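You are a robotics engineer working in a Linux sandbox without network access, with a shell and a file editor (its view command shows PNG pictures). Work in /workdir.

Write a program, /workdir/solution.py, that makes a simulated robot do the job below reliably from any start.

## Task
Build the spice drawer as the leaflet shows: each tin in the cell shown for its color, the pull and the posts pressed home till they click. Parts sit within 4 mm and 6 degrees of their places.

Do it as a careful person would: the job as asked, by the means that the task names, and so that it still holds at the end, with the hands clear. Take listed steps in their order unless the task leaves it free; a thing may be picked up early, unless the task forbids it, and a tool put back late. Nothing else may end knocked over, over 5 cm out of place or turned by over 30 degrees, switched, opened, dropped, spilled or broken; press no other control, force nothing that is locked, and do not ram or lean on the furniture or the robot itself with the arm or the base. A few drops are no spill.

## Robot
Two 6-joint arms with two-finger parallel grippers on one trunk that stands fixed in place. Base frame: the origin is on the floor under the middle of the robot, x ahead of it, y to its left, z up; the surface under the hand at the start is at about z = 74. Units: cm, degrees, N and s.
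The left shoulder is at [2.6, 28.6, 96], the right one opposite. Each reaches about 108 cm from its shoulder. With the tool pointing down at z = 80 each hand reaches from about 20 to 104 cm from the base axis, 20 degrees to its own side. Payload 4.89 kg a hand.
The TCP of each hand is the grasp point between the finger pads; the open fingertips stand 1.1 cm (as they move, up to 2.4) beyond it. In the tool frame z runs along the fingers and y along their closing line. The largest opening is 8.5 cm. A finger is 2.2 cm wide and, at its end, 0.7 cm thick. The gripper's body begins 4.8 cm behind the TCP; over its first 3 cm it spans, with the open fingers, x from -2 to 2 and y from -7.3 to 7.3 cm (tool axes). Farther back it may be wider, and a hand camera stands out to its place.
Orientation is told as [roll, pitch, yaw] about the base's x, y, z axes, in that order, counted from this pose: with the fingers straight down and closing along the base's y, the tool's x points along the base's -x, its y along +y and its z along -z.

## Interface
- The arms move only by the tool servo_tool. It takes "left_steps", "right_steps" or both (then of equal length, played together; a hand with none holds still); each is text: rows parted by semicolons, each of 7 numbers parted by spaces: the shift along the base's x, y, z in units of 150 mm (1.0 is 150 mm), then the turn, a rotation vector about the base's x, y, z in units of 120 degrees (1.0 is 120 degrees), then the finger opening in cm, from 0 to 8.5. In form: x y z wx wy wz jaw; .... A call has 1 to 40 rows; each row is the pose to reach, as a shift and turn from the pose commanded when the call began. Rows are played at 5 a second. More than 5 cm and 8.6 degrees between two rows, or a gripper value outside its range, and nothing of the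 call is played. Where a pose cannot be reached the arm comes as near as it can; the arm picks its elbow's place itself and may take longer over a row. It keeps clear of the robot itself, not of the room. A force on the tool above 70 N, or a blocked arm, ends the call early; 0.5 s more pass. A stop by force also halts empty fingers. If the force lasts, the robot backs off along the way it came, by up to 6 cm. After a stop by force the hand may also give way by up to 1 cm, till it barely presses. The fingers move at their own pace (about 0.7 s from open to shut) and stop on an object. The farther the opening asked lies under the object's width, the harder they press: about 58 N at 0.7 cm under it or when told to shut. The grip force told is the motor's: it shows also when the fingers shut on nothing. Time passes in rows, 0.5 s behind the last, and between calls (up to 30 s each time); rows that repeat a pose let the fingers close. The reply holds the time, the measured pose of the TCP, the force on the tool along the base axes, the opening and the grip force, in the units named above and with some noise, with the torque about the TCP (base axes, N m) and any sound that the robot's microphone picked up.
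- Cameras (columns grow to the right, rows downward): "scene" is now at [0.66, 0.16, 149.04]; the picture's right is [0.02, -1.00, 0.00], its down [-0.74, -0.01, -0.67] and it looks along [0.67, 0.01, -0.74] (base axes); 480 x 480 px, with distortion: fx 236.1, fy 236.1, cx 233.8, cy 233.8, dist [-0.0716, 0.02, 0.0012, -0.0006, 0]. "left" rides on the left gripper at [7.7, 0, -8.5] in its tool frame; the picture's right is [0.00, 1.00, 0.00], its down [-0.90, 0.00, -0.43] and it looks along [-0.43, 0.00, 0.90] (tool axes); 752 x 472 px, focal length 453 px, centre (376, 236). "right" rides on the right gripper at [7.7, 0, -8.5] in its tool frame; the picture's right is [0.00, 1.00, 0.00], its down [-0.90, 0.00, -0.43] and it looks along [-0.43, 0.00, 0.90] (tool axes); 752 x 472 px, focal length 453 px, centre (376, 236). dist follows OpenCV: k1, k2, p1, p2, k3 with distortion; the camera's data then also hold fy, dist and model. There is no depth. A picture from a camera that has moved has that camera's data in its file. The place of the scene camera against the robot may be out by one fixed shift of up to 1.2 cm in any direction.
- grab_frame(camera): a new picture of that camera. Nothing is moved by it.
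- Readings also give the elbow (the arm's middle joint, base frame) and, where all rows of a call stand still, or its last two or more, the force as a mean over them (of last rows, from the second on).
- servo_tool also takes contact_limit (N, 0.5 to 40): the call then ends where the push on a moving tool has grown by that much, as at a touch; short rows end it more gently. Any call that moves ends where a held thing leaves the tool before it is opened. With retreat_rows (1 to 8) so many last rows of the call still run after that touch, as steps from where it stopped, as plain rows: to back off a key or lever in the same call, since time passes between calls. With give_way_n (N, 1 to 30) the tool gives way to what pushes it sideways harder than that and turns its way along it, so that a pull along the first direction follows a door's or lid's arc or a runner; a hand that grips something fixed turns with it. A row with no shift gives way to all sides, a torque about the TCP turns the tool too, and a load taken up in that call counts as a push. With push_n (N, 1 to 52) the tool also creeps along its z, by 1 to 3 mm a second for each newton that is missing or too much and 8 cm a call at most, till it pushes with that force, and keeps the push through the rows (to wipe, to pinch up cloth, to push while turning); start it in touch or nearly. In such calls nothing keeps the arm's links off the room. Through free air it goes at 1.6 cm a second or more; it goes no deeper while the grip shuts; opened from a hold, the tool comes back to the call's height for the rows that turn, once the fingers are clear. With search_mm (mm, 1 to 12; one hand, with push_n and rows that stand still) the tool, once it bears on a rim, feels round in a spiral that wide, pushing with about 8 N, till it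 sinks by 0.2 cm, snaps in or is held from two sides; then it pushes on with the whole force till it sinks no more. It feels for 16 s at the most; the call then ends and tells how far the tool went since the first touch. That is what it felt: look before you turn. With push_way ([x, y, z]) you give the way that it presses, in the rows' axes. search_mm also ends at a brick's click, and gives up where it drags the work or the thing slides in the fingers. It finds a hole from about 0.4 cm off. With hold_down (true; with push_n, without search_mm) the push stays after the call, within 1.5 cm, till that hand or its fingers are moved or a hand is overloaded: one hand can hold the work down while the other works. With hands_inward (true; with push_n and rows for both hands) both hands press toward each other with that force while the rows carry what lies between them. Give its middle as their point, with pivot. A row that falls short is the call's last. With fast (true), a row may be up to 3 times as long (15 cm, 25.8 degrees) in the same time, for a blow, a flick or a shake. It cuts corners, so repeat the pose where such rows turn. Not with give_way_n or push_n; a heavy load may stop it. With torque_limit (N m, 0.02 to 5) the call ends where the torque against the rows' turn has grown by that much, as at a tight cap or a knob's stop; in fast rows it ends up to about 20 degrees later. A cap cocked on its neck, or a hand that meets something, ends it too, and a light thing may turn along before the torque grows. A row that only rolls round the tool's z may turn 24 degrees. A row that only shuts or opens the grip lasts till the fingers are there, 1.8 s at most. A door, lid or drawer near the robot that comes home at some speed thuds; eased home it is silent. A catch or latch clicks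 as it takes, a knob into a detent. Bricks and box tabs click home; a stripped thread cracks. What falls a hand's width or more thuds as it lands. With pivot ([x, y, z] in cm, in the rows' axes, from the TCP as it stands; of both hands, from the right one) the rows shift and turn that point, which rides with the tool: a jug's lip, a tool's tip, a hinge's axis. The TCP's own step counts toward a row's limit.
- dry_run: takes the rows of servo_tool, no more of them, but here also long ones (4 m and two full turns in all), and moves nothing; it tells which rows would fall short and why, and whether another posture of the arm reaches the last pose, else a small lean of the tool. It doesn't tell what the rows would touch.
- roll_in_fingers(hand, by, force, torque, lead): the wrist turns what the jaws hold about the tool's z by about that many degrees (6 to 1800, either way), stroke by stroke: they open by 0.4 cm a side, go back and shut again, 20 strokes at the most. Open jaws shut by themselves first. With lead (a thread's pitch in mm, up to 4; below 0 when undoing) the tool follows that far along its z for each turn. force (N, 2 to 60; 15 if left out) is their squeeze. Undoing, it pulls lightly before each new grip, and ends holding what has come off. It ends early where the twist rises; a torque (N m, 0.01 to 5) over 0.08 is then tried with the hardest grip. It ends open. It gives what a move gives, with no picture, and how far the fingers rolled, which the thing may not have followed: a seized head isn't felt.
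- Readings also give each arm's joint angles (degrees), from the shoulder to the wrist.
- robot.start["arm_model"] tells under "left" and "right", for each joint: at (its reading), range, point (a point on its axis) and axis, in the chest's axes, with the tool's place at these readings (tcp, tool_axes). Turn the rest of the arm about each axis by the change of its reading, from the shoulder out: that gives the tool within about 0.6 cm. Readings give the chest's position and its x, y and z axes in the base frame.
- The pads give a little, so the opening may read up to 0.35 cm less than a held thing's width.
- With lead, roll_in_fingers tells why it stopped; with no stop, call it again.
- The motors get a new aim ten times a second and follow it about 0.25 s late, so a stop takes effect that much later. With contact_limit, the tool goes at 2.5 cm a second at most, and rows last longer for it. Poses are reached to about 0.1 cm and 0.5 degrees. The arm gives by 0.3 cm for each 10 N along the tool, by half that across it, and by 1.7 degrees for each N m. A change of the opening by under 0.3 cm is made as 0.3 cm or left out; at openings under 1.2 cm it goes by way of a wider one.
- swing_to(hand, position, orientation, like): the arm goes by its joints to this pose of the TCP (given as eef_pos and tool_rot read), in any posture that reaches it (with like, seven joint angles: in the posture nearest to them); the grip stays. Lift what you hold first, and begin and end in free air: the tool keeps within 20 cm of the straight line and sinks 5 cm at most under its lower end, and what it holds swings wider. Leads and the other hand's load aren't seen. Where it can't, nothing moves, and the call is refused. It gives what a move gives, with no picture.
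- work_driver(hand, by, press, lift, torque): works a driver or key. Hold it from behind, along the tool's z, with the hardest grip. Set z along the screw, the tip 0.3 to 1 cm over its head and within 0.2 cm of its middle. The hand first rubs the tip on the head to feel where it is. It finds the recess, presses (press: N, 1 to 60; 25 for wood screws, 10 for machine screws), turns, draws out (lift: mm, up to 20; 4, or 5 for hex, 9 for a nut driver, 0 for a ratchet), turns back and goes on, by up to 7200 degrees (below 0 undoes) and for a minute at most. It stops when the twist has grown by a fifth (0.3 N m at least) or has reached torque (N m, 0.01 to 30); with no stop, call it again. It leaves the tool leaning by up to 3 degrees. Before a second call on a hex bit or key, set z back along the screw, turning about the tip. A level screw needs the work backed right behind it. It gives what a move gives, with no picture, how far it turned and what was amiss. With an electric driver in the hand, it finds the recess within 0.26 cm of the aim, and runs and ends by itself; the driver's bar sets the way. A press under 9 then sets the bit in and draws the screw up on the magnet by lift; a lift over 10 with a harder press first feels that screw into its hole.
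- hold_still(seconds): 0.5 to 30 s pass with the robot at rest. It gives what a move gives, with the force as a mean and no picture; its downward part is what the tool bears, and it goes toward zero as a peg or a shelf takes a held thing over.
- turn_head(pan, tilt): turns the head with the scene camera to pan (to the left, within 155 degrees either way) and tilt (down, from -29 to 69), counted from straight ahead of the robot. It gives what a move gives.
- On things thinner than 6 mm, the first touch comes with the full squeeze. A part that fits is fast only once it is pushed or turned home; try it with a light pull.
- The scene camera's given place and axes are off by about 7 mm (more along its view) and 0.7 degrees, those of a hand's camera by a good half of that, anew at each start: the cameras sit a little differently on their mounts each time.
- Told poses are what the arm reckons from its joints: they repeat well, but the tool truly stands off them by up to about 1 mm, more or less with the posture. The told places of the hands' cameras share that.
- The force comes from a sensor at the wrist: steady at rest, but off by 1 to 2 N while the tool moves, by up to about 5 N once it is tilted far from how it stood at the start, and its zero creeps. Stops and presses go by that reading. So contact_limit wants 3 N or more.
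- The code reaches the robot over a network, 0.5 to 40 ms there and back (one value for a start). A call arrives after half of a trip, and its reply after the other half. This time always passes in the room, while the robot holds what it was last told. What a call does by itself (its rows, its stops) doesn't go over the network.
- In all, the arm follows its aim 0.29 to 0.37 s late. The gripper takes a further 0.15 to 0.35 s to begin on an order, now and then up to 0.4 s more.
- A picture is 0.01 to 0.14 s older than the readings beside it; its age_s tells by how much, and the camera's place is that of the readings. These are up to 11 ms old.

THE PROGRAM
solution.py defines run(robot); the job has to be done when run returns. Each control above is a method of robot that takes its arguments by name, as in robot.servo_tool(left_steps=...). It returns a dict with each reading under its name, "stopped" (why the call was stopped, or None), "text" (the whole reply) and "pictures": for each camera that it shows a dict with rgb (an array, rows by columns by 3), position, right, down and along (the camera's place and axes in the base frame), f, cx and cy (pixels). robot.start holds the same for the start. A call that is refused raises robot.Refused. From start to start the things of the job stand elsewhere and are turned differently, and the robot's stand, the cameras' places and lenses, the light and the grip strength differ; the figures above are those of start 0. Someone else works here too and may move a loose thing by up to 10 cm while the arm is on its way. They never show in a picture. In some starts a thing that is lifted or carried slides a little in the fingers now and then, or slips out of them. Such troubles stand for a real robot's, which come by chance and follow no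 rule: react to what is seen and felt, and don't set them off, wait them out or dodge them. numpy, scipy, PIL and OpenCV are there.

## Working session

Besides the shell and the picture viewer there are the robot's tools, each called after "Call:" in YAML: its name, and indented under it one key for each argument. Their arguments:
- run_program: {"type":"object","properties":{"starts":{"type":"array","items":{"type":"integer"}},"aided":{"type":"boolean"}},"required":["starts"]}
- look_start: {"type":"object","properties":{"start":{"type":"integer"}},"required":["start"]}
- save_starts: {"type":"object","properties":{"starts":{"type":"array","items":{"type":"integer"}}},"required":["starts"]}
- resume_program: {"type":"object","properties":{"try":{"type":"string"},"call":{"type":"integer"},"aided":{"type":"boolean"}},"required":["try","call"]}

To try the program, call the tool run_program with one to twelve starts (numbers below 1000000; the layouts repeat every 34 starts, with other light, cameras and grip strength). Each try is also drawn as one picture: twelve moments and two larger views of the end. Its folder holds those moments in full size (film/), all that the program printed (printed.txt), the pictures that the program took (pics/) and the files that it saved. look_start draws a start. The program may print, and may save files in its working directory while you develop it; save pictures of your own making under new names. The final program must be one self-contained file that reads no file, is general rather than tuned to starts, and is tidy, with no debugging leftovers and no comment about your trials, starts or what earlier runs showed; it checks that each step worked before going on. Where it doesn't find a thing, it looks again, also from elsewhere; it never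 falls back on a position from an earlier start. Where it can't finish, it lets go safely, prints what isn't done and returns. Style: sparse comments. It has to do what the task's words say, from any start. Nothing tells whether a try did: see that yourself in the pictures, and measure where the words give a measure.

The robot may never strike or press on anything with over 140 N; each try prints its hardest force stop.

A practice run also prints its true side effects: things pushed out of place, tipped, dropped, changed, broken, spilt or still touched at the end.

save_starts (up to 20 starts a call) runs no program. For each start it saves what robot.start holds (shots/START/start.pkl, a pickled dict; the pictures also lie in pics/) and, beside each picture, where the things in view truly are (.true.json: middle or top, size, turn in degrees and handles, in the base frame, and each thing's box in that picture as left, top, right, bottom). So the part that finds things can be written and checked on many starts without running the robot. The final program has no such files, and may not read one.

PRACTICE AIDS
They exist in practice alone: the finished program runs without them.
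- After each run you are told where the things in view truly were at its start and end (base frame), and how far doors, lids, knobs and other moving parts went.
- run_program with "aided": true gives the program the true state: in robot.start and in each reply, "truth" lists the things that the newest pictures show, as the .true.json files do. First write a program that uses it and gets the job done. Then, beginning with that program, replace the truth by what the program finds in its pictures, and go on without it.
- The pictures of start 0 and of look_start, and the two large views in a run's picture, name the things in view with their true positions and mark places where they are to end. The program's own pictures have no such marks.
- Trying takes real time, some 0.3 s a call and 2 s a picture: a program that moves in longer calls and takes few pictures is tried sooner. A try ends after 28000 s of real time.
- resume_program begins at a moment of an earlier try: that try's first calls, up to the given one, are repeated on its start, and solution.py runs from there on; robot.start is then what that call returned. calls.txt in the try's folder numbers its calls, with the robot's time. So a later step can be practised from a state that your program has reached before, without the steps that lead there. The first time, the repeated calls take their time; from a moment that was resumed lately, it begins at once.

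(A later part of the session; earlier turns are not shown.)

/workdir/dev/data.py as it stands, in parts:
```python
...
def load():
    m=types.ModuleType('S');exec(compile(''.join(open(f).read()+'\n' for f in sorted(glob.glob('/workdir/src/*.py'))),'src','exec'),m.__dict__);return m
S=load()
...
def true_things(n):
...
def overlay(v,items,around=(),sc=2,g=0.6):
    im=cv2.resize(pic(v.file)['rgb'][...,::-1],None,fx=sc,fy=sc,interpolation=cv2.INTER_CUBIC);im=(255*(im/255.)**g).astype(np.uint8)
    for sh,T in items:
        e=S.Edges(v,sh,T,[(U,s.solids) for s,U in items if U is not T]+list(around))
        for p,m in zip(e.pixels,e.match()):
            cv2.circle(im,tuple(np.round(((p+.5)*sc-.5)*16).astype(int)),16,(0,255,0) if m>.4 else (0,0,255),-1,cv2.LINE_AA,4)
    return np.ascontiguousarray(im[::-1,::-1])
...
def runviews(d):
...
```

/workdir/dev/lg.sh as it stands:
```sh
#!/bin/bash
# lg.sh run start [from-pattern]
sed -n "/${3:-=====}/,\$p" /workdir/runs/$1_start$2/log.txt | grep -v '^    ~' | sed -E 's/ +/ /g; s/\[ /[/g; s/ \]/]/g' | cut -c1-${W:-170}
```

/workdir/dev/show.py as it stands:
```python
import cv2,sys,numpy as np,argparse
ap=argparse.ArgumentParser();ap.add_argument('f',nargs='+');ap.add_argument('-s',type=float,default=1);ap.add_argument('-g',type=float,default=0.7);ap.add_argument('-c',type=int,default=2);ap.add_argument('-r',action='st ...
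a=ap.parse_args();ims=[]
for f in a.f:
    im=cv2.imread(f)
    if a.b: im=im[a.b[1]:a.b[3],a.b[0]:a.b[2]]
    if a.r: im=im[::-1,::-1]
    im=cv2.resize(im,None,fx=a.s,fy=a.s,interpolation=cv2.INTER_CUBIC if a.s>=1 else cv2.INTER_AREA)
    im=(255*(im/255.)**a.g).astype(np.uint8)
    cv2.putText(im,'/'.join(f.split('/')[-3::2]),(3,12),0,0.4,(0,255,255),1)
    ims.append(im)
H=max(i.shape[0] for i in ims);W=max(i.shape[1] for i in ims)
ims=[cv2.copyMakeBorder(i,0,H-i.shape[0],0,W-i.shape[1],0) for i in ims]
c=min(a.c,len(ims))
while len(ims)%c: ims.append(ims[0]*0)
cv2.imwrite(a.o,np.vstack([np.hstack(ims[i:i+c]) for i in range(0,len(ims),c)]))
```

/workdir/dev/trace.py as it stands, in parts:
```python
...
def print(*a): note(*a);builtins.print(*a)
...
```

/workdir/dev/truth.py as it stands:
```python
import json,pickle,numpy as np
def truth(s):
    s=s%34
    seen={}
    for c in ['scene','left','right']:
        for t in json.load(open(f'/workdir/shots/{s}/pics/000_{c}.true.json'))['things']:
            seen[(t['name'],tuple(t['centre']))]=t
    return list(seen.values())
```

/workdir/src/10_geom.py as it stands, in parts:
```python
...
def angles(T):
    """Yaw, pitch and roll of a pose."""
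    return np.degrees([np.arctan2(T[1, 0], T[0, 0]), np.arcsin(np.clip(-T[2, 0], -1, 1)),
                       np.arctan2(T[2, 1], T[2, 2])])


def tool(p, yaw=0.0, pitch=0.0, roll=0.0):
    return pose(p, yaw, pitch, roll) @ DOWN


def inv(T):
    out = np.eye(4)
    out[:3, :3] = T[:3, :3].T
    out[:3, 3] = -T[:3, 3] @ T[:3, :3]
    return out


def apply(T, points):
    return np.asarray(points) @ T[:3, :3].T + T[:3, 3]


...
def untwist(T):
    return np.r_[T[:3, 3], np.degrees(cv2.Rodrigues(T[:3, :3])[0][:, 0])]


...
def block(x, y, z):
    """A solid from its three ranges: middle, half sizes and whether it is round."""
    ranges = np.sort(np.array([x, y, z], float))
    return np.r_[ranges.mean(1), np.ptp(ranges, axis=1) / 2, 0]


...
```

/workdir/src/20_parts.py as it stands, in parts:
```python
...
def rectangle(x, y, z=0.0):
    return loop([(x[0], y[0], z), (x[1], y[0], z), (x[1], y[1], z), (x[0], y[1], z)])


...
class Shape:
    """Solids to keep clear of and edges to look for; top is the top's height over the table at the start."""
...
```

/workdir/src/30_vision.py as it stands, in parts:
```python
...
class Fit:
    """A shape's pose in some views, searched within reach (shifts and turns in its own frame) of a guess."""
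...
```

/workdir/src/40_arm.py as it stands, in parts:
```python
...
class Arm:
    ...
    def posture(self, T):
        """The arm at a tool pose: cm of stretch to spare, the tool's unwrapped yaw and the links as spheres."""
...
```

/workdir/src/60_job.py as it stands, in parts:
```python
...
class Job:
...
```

View /workdir/runs/013_start32/film.png

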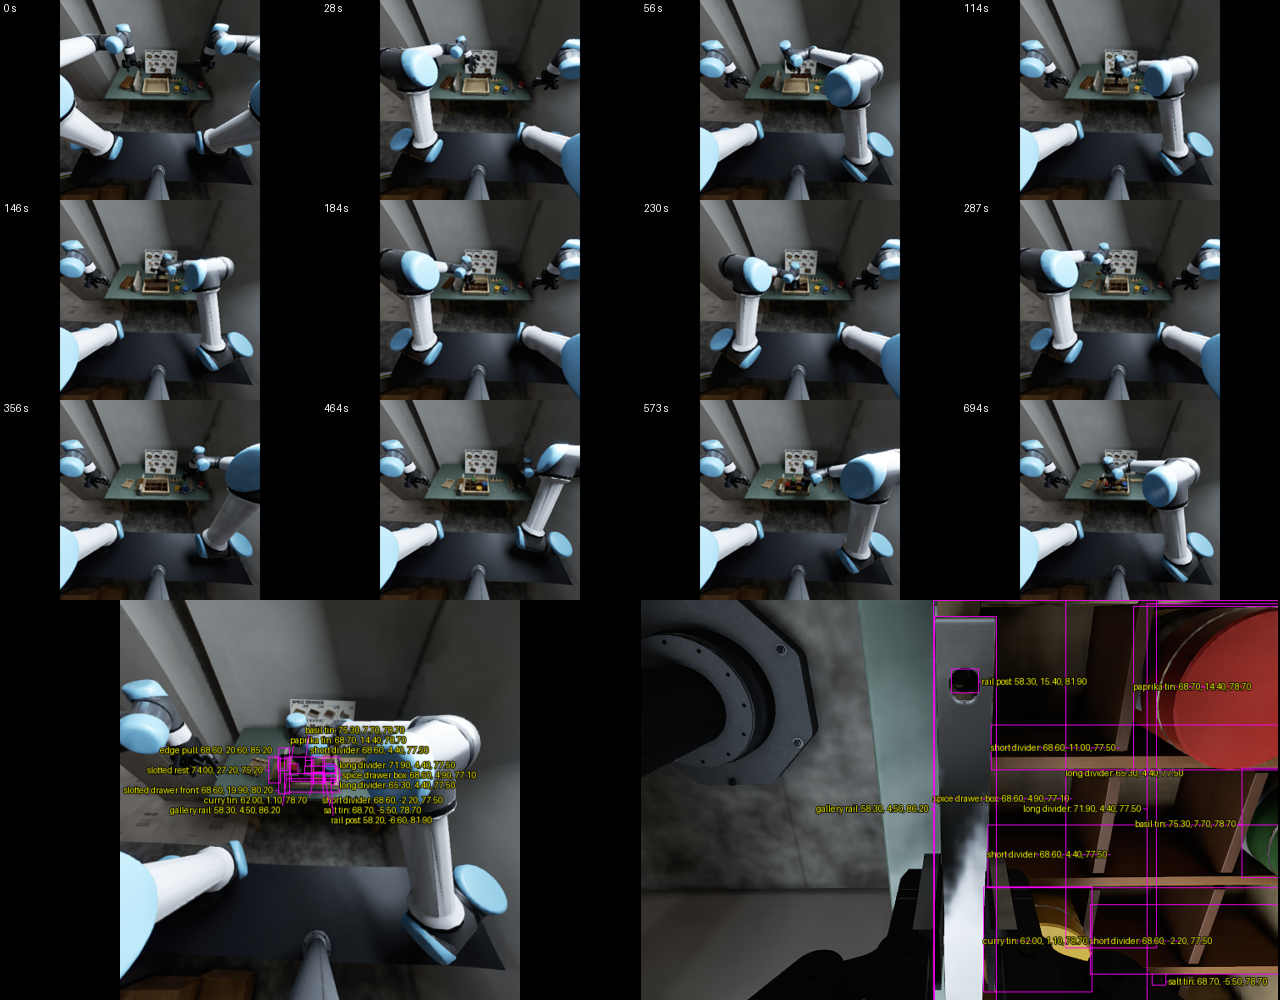

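```bash
cd /workdir; dev/lg.sh 013 4 '===== front' | head -48; echo; dev/lg.sh 013 17 '===== front' | grep -v 'depth.*F \[[^ ]* [^ ]* -\?0\.'; echo; dev/lg.sh 013 19 | grep -v depth; tail -4 runs/013_start19/log.txt | cut -c1-200; grep -A9 'left 0.26' runs/013_start32/log.txt | cut -c1-170
```

```text
===== front
chose front left 0.1 grip [0. 0. -1.01] [0. -0. 0.] put [-176.1 0. -0.01] 3.4000000000000004 0
sight front #196 q 0.84 n 65 col 0.83 [-0.06 -0.04 0.09]
in hand #200 q 0.69 n 17 [0. 0.01 -0.04] loose 0.87 [-0.08 0.05 -0.81]
in hand #203 q 0.71 n 17 [0. 0.02 -0.03] loose 0.88 [-0.09 0.05 -0.85]
base q 0.76 n 63 [-0.03 0.02 0.03 0.01] [0.01 0.01 0.02 0.04]
 depth -0.36 at [-0.01 -0.05] F [0. 0. 0.] M [0. 0. 0.]
 depth -0.03 at [-0.06 -0.03] F [0.15 0.69 0.3] M [0.07 -0.02 0.04]
 depth 0.16 at [-0.07 -0.01] F [0.03 0.5 0.2] M [0.02 -0.04 0.03]
 depth 0.36 at [-0.04 -0.02] F [-0.06 0.61 0.4] M [0.1 -0.08 0.05]
 depth 0.54 at [-0.05 -0.02] F [-0.05 0.8 0.] M [-0.02 -0.05 0.05]
 depth 0.75 at [-0.04 -0.04] F [-0.12 1.21 0.1] M [0.03 -0.06 0.01]
 left 0.25
 depth -0.38 at [0.03 0.01] F [0. 0. 0.] M [0. 0. 0.]
 depth -0.04 at [0.02 0.04] F [0.6 -0.04 0.2] M [0.02 0.1 0.01]
 depth 0.15 at [0.01 0.03] F [0.8 -0.05 0.3] M [0.01 0.1 0.01]
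 depth 0.32 at [0. 0.02] F [0.92 0.24 0.4] M [-0.03 0.12 0.]
 depth 0.55 at [0. 0.02] F [0.8 0.05 -0.1] M [-0. 0.11 -0.01]
 depth 0.74 at [-0.01 0.] F [0.52 0.27 0.4] M [-0.04 0.07 -0.01]
 left 0.25
Not done: the front would not go in

===== front
chose front left 0.0 grip [0. 0. -1.01] [180. -0. 0.] put [-1. -0.01 -0.] 3.4000000000000004 0
sight front #160 q 0.93 n 64 col 0.88 [-0.02 0.02 -0.11]
in hand #164 q 0.75 n 22 [0.01 0.05 0.08] loose 0.93 [0.03 -0.02 0.37]
in hand #167 q 0.76 n 22 [0.01 0.05 0.09] loose 0.91 [0.03 -0.04 0.13]
base q 0.77 n 93 [-0.04 0.05 0.07 0.02] [0.01 0.01 0.01 0.03]
 left 0.2
seated #181 q 0.91 n 64 [0.03 0.06 0.23 -0. -0.09 0.19]
===== pull
chose pull left 2.1 grip [0. 0. 1.] [180. -0. 0.] put [-0.98 -0.01 -0.] 5.8 0
sight pull #183 q 0.70 n 52 col 0.45 [-0.02 0.03 0.18]
in hand #187 q 0.58 n 42 [-0.01 0.08 0.01] loose 0.73 [-0.07 -0.06 -1.21]
in hand #190 q 0.60 n 42 [-0.01 0.06 0.12] loose 0.70 [-0.04 -0.02 -2.07]
base q 0.89 n 17 [-0.01 0.06 0.03 0.1] [0.01 0.02 0.04 0.21]
in hand #192 q 0.66 n 42 [-0.01 0.07 -0.01] loose 0.76 [-0.04 -0.01 -2.21]
base q 0.85 n 15 [0. -0.04 0.01 0.23] [0.01 0.02 0.04 0.23]
 left 0.24
 pressed -3.74 ['chest axes: [[1.0, 0.0, 0.0006], [0.0, 1.0, 0.0003], [-0.0006, -0.0003, 1.0]]', 'head pan, tilt: [-2.3, 37.2]', 'heard: snap']
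seated #207 q 0.80 n 50 [0.02 -0.19 0.18 0. -1.71 0.23]
===== blue tin
chose blue tin right 2.0 grip [-0.08 0.14 0.04] [120. 10. 0.] put [119.35 10.01 -0.01] 7.8 0
Not done: no way to the blue tin

===== long divider
chose long divider right 0.1 grip [0. 0. -0.11] [0. -0. 0.] put [44.54 0.03 0.01] 2.2 0
sight long divider #39 q 0.69 n 96 col 0.76 [0. 0.04 -0.08]
in hand #43 q 0.58 n 49 [0. 0.03 -0.07] loose 0.59 [0.05 -0.08 -2.95]
in hand #46 q 0.44 n 48 [-0. -0.01 -0.24] loose 0.64 [0.06 -0.12 -2.7]
base q 0.85 n 102 [0.03 -0.07 -0.02 -0.39] [0.01 0. 0.01 0.03]
in hand #48 q 0.42 n 48 [-0. -0.01 -0.2] loose 0.65 [0.05 -0.12 -3.13]
base q 0.78 n 79 [0.01 -0.03 0.01 0.01] [0.01 0. 0.01 0.03]
 left 0.07
seated #61 q 0.75 n 108 [-0.01 0.07 0.04 -0. 0.25 0.02]
===== long divider
chose long divider right 0.1 grip [0. 0. -0.11] [0. -0. 0.] put [44.16 0.03 0.01] 2.2 0
sight long divider #63 q 0.71 n 96 col 0.74 [-0.02 0.01 -0.08]
in hand #67 q 0.49 n 50 [-0. 0.06 0.31] loose 0.46 [0.05 -0.11 -2.82]
Not done: no way to the drawer with the long divider
in hand #67 q 0.49 n 50 [-0.    0.06  0.31] loose 0.46 [ 0.05 -0.11 -2.82]
    ~68 t: 136.4 r [ 68.97 -57.03  82.9 ] [38.3  0.3  0. ] e [0.08 0.1 ] F [-0.4  0.  -2. ] M [-0.03 -0.06 -0.01] w 0.61  
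    ~69 t: 137.9 r [ 65.19 -53.98  93.19] [39.8  0.2  0.2] e [14.09  4.59] F [ 0.3  0.5 -0.6] M [-0.1   0.05  0.  ] w 0.0  stopped in row 5 (right hand): the held thing left the tool; the commanded po
Not done: no way to the drawer with the long divider
  left 0.26
    ~199 t: 341.1 l [68.77 20.55 86.54] [-0.6 -1.  -0.4] e [0.66 0.79] F [-8.9  3.4 45.7] M [-0.24  0.18  0.1 ] w 3.8 {'push_n': 50, 'push_way': [0, 0, -1]} heard: snap
  pressed -0.39 ['chest axes: [[1.0, 0.0, 0.0013], [0.0, 1.0, 0.0002], [-0.0013, -0.0002, 1.0]]', 'head pan, tilt: [1.7, 52.9]', 'heard: snap']
    ~200 t: 342.2 l [68.77 20.54 86.55] [-0.6 -0.9 -0.2] e [1.52 0.22] F [ 2.   0.7 12.9] M [-0.09 -0.12  0.1 ] w 3.8  
    ~201 t: 343.3 l [68.76 20.53 86.55] [-0.6 -0.9 -0.1] e [0.44 0.1 ] F [3.4 0.5 4.4] M [-0.12 -0.29  0.11] w 3.8  
    ~202 t: 344.4 l [68.75 20.52 86.55] [-0.6 -0.8 -0.1] e [0.15 0.1 ] F [1.6 0.8 2.8] M [-0.1  -0.15  0.08] w 3.8  
    ~203 t: 345.5 l [68.73 20.52 86.55] [-0.5 -0.8  0. ] e [0.1  0.14] F [ 4.4 -0.1 -1.1] M [-0.08 -0.35  0.18] w 3.8  
    ~204 t: 347.4 l [68.67 20.5  86.55] [-0.5 -0.3 -0.1] e [0.06 0.51] F [0.  0.1 0.1] M [0.   0.02 0.01] w 4.48  
    ~205 t: 348.8 l [68.62 20.53 88.76] [-0.5 -0.3 -0.1] e [0.07 0.  ] F [ 0.1  0.8 -0.2] M [-0.08  0.04 -0.01] w 4.48  
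    ~206 t: 350.7 l [68.66 20.52 93.75] [-0.5 -0.3 -0.1] e [0.04 0.  ] F [ 0.2  0.6 -0.4] M [-0.06  0.04 -0.01] w 8.47  
```

```bash
cd /workdir; tail -2 runs/013_start19/log.txt | head -1 | cut -c150-400; grep -A12 'left 0.24' runs/013_start17/log.txt | cut -c1-170; tail -3 runs/013_start17/log.txt | cut -c1-200; grep -B3 -A5 'pressed -1.56' runs/013_start32/log.txt | cut -c1-170; ls runs/013_start19/film
```

```text
nd): the held thing left the tool; the commanded pose is now the measured one
  left 0.24
    ~201 t: 340.2 l [67.45 16.94 83.24] [-0.7 -0.3 -0.9] e [3.99 0.94] F [-1.7 -5.7 23.5] M [-0.49 -0.23 -0.08] w 3.88 {'push_n': 50, 'push_way': [0, 0, -1]} heard: snap
  pressed -3.74 ['chest axes: [[1.0, 0.0, 0.0006], [0.0, 1.0, 0.0003], [-0.0006, -0.0003, 1.0]]', 'head pan, tilt: [-2.3, 37.2]', 'heard: snap']
    ~202 t: 341.2 l [67.43 16.95 83.24] [-0.7 -0.2 -0.9] e [0.81 0.1 ] F [ 3.3 -4.7  6.2] M [-0.43 -0.03 -0.1 ] w 3.88  
    ~203 t: 342.1 l [67.36 16.97 83.26] [-0.8 -0.2 -0.9] e [0.22 0.1 ] F [ 2.3 -4.   0.9] M [-0.5  -0.42 -0.17] w 3.88  
    ~204 t: 344.6 l [67.35 16.97 83.26] [-0.8 -0.2 -0.9] e [0.01 0.  ] F [0.7 0.8 0.1] M [-0.1   0.07  0.02] w 4.56  
    ~205 t: 345.8 l [67.25 17.19 85.29] [-0.3 -0.2  0.1] e [0.33 1.12] F [ 0.4  0.  -0.1] M [-0.01  0.03  0.  ] w 4.56  
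    ~206 t: 347.6 l [67.26 17.2  90.31] [-0.3 -0.2  0.1] e [0.02 0.  ] F [0.3 1.1 0. ] M [-0.15  0.02 -0.01] w 8.51  
seated #207 q 0.80 n 50 [ 0.02 -0.19  0.18  0.   -1.71  0.23]
===== blue tin
chose blue tin right 2.0 grip [-0.08  0.14  0.04] [120.  10.   0.] put [119.35  10.01  -0.01] 7.8 0
    ~208 t: 350.4 l [ 39.95  41.93 105.92] [-0.4 -0.1  0. ] e [0.12 0.41] F [ 1.1  0.2 -0.8] M [-0.04  0.13  0.02] w 8.51  
    ~209 t: 354.1 r [ 63.58 -47.98  95.35] [106.4   8.4   0.3] e [ 3.6  14.74] F [ 0.1 -0.4  0.1] M [0.05 0.01 0.02] w 8.51  the right forearm leant on something, up to 2
    ~209 t: 354.1 r [ 63.58 -47.98  95.35] [106.4   8.4   0.3] e [ 3.6  14.74] F [ 0.1 -0.4  0.1] M [0.05 0.01 0.02] w 8.51  the right forearm leant on something, up to 23 N | stops so far: 1 | stoppe
    ~210 t: 355.0 r [ 64.24 -48.02  94.15] [109.9   8.7   0.4] e [ 5.05 11.25] F [ 0.8 -0.7  0.7] M [0.07 0.09 0.01] w 7.79  the right forearm leant on something, up to 30 N | stops so far: 2 | stoppe
Not done: no way to the blue tin
    ~326 t: 531.4 r [58.19 15.59 84.22] [-105.4   -0.3    0.1] e [0.21 0.  ] F [-1.8 -0.7  4.3] M [-0.02 -0.12  0.02] w 1.41 {'contact_limit': 10} 
  left 0.06
    ~327 t: 534.5 r [58.25 15.82 82.6 ] [-105.4    0.2    0.2] e [1.64 0.51] F [-10.4  -5.1  50.7] M [-0.18  0.33  0.01] w 1.37 {'push_n': 50, 'push_way': [0, 0, -1]} hea
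  pressed -1.56 ['chest axes: [[1.0, 0.0, 0.0012], [0.0, 1.0, 0.0004], [-0.0012, -0.0004, 1.0]]', 'head pan, tilt: [1.7, 52.9]', 'heard: snap']
    ~328 t: 535.6 r [58.26 15.82 82.6 ] [-105.4    0.1    0.1] e [1.68 0.14] F [-3.6  1.7 16.8] M [0.04 0.03 0.02] w 1.37  
    ~329 t: 536.7 r [58.26 15.82 82.6 ] [-105.4    0.1    0. ] e [0.55 0.1 ] F [-0.8  4.2  5.5] M [ 0.11 -0.04  0.01] w 1.37  
    ~330 t: 537.8 r [58.26 15.81 82.6 ] [-105.4    0.1    0. ] e [0.18 0.  ] F [-0.5  5.   3.1] M [ 0.07 -0.05  0.02] w 1.37  
    ~331 t: 540.1 r [58.25 15.82 82.6 ] [-105.4    0.2    0. ] e [0.01 0.1 ] F [-0.1  0.4  0.1] M [-0.04 -0.03  0.02] w 2.13  
    ~332 t: 541.8 r [58.24 15.64 86.75] [-105.4   -0.3    0.2] e [0.23 0.54] F [-0.8 -0.1 -0.4] M [ 0.02 -0.12  0.  ] w 2.13  
00_0s.png
01_12s.png
02_18s.png
03_35s.png
04_43s.png
05_55s.png
06_77s.png
07_101s.png
08_106s.png
09_120s.png
10_128s.png
11_138s.png
```

View /workdir/runs/013_start19/film.png

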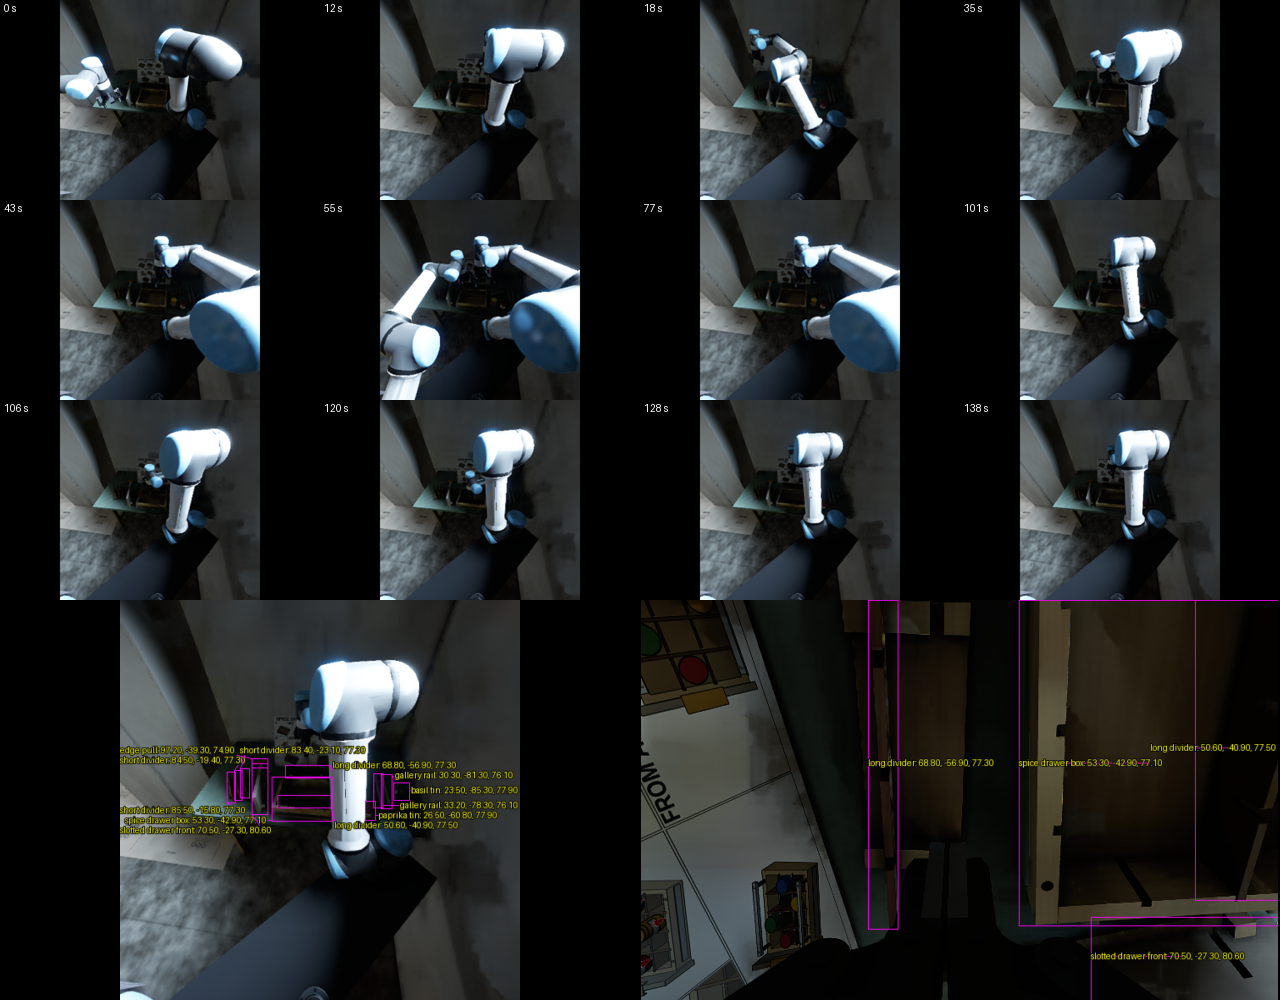

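```bash
cd /workdir; tail -3 runs/013_start17/log.txt | cut -c120-600; cd dev; cat > t_x.py <<'E'
from data import *
class R: pass
r=R();r.start=pickle.load(open(f'/workdir/shots/17/start.pkl','rb'));J=S.Job(r);print(J.table[:3,3],S.angles(J.table))
arm=J.arms[0]
for p,a in (((63.58,-47.98,95.35),(106.4,8.4,.3)),((64.24,-48.02,94.15),(109.9,8.7,.4))):
    T=S.tool(p,*a);sp,yaw,L=arm.posture(T);q=S.apply(S.inv(J.table),L[:,:3]);print(np.c_[q,L[:,3],q[:,1]-L[:,3]].round(1))
    break
E
python3 t_x.py; cd ..; ls runs/013_start17/film; python3 dev/show.py -s 1.6 -g 0.55 runs/013_start17/film/11*.png runs/013_start17/pics/000_scene.png
```

```text
8.51  the right forearm leant on something, up to 23 N | stops so far: 1 | stopped in row 16 (right hand): the arm was blocked; the commanded pose is now the measured one
7.79  the right forearm leant on something, up to 30 N | stops so far: 2 | stopped in row 3 (right hand): the arm was blocked; the commanded pose is now the measured one

[84.987  1.483 74.   ] [ 1. -0.  0.]
[[-23.1 -45.6  45.3   4.3 -49.9]
 [-26.9 -44.5  45.    4.3 -48.8]
 [-30.7 -43.3  44.7   4.3 -47.6]
 [-34.5 -42.1  44.4   4.3 -46.4]
 [-32.6 -42.7  44.5   4.3 -47. ]
 [-33.7 -46.1  44.5   4.3 -50.4]
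 [-34.7 -49.5  44.5   4.3 -53.8]
 [-35.8 -52.9  44.5   4.3 -57.2]
 [-36.8 -56.3  44.5   4.3 -60.6]
 [-36.4 -54.8  44.5   4.5 -59.3]
 [-40.5 -53.5  46.9   4.5 -58. ]
 [-44.6 -52.3  49.2   4.5 -56.8]
 [-48.7 -51.   51.5   4.5 -55.5]
 [-52.8 -49.7  53.8   4.5 -54.2]
 [-57.  -48.4  56.2   4.5 -52.9]
 [-61.1 -47.2  58.5   4.5 -51.7]
 [-65.2 -45.9  60.8   4.5 -50.4]
 [-69.3 -44.6  63.1   4.5 -49.1]
 [-69.8 -46.2  63.1   6.  -52.2]
 [-68.3 -41.2  63.1   6.  -47.2]
 [-66.7 -36.2  63.1   6.  -42.2]
 [-65.2 -31.1  63.1   6.  -37.1]
 [-65.5 -32.1  63.1   6.  -38.1]
 [-67.2 -31.6  56.3   6.  -37.6]
 [-68.8 -31.   49.4   6.  -37. ]
 [-70.5 -30.5  42.6   6.  -36.5]
 [-72.2 -30.   35.7   6.  -36. ]
 [-73.9 -29.5  28.9   6.  -35.5]
 [-75.6 -28.9  22.    6.  -34.9]]
00_0s.png
01_19s.png
02_43s.png
03_76s.png
04_102s.png
05_124s.png
06_156s.png
07_188s.png
08_229s.png
09_269s.png
10_315s.png
11_355s.png
```

View /workdir/tmp/v.png

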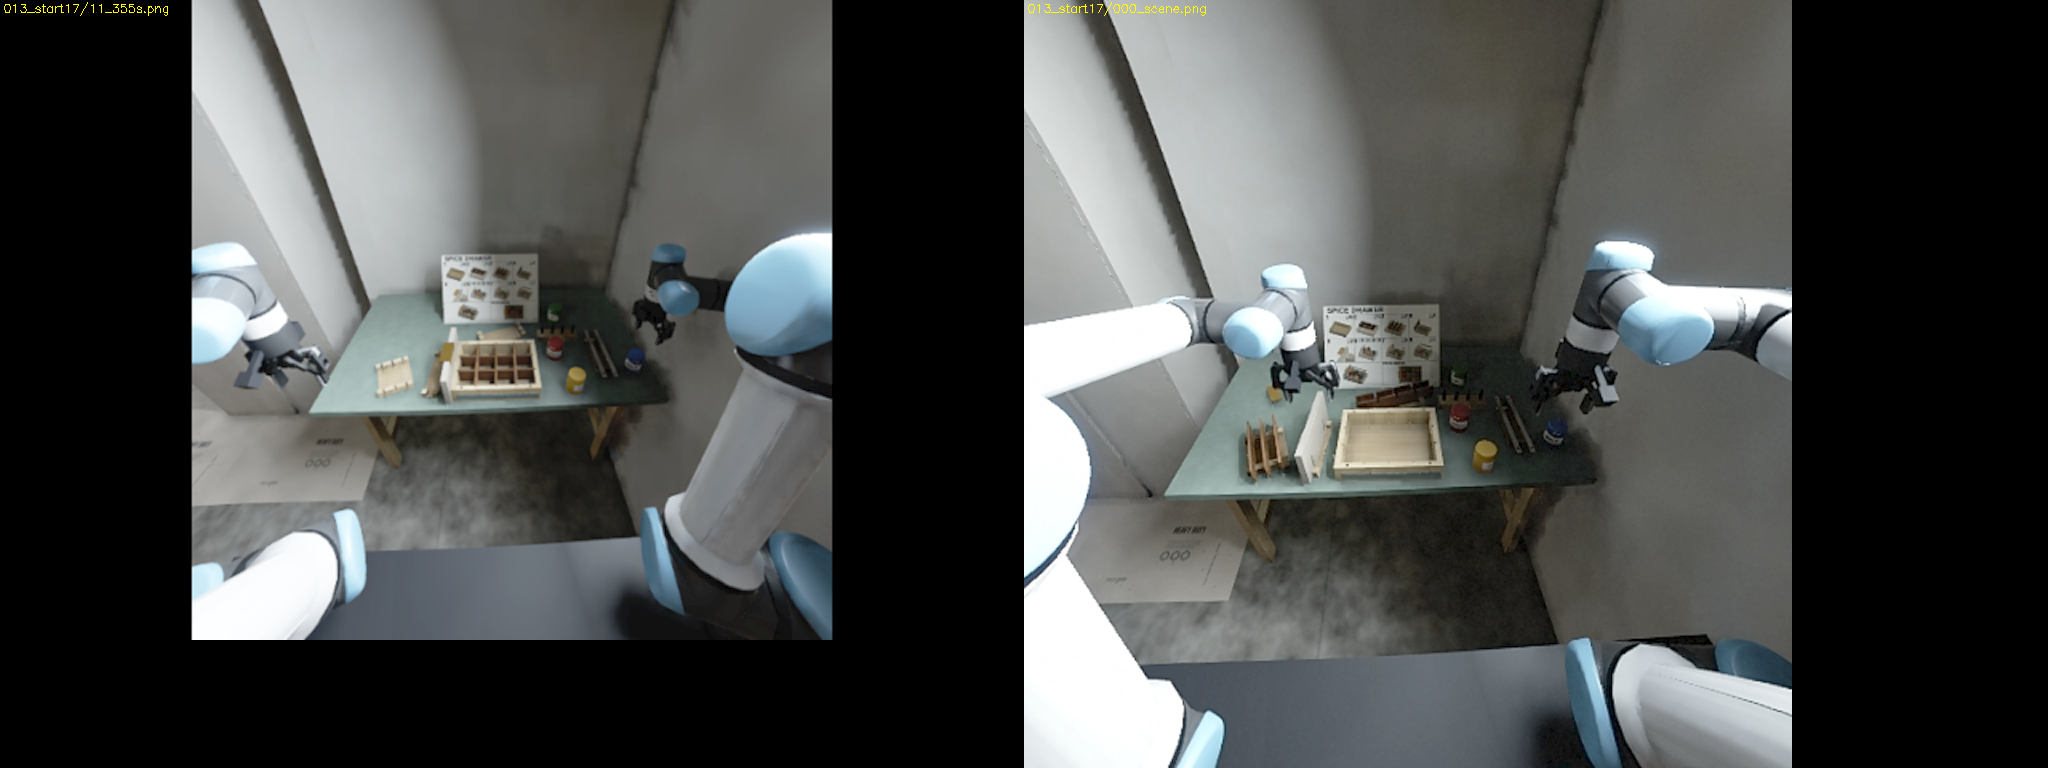

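```bash
cd /workdir/dev; cat > t_x.py <<'E'
from data import *
class R: pass
ims=[]
for s in (17,4,32,19):
    r=R();r.start=pickle.load(open(f'/workdir/shots/{s}/start.pkl','rb'));J=S.Job(r)
    V=runviews(f'/workdir/runs/013_start{s}');last={v.camera.name:v.camera.error for v in V.values()}
    W=list(V.values())[:8]
    for v in W: v.camera.error=last[v.camera.name]
    things=[(T,sh.solids) for sh,T in true_things(s)]
    for hx,hy in ((35,60),):
        TB=S.Shape('table',0,[S.block((-hx,hx),(-hy,hy),(-3,0))],S.rectangle((-hx,hx),(-hy,hy)),'wood')
        f=S.Fit(TB,J.table,W,(3.5,3.5,0,0,0,2.5),things);print(s,hx,hy,J.table[:3,3],S.angles(J.table)[0],S.untwist(S.inv(J.table)@f.pose),f.quality,f.seen)
    if s==17:
        T=S.tool((63.58,-47.98,95.35),106.4,8.4,.3);L=J.arms[0].posture(T)[2];q=S.apply(S.inv(f.pose),L[:,:3]);print((q[:,1]-L[:,3]).min())
        ims=[cv2.resize(overlay(v,[(TB,f.pose)],things,sc=1,g=.5),None,fx=.8,fy=.8) for v in W]
cv2.imwrite('/workdir/tmp/v.png',np.vstack([np.hstack([ims[i] for i in k]) for k in ((7,0,1),(6,4,3))]))
E
python3 t_x.py
```

```text
17 35 60 [84.987  1.483 74.   ] 1.0 [ 3.074  1.338 -0.    -0.     0.    -0.949] 0.5423003626596332 535
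-62.54169380472001
4 35 60 [87. -5. 74.] 0.0 [ 0.937  3.045 -0.    -0.     0.     0.016] 0.569313710865548 472
32 35 60 [87.  1. 74.] 0.0 [ 1.061  1.868 -0.    -0.     0.    -0.022] 0.5846080541032795 626
19 35 60 [ 66.934 -54.917  74.   ] -46.0 [ 1.869 -0.681 -0.    -0.     0.     1.038] 0.5486839472582348 467
```

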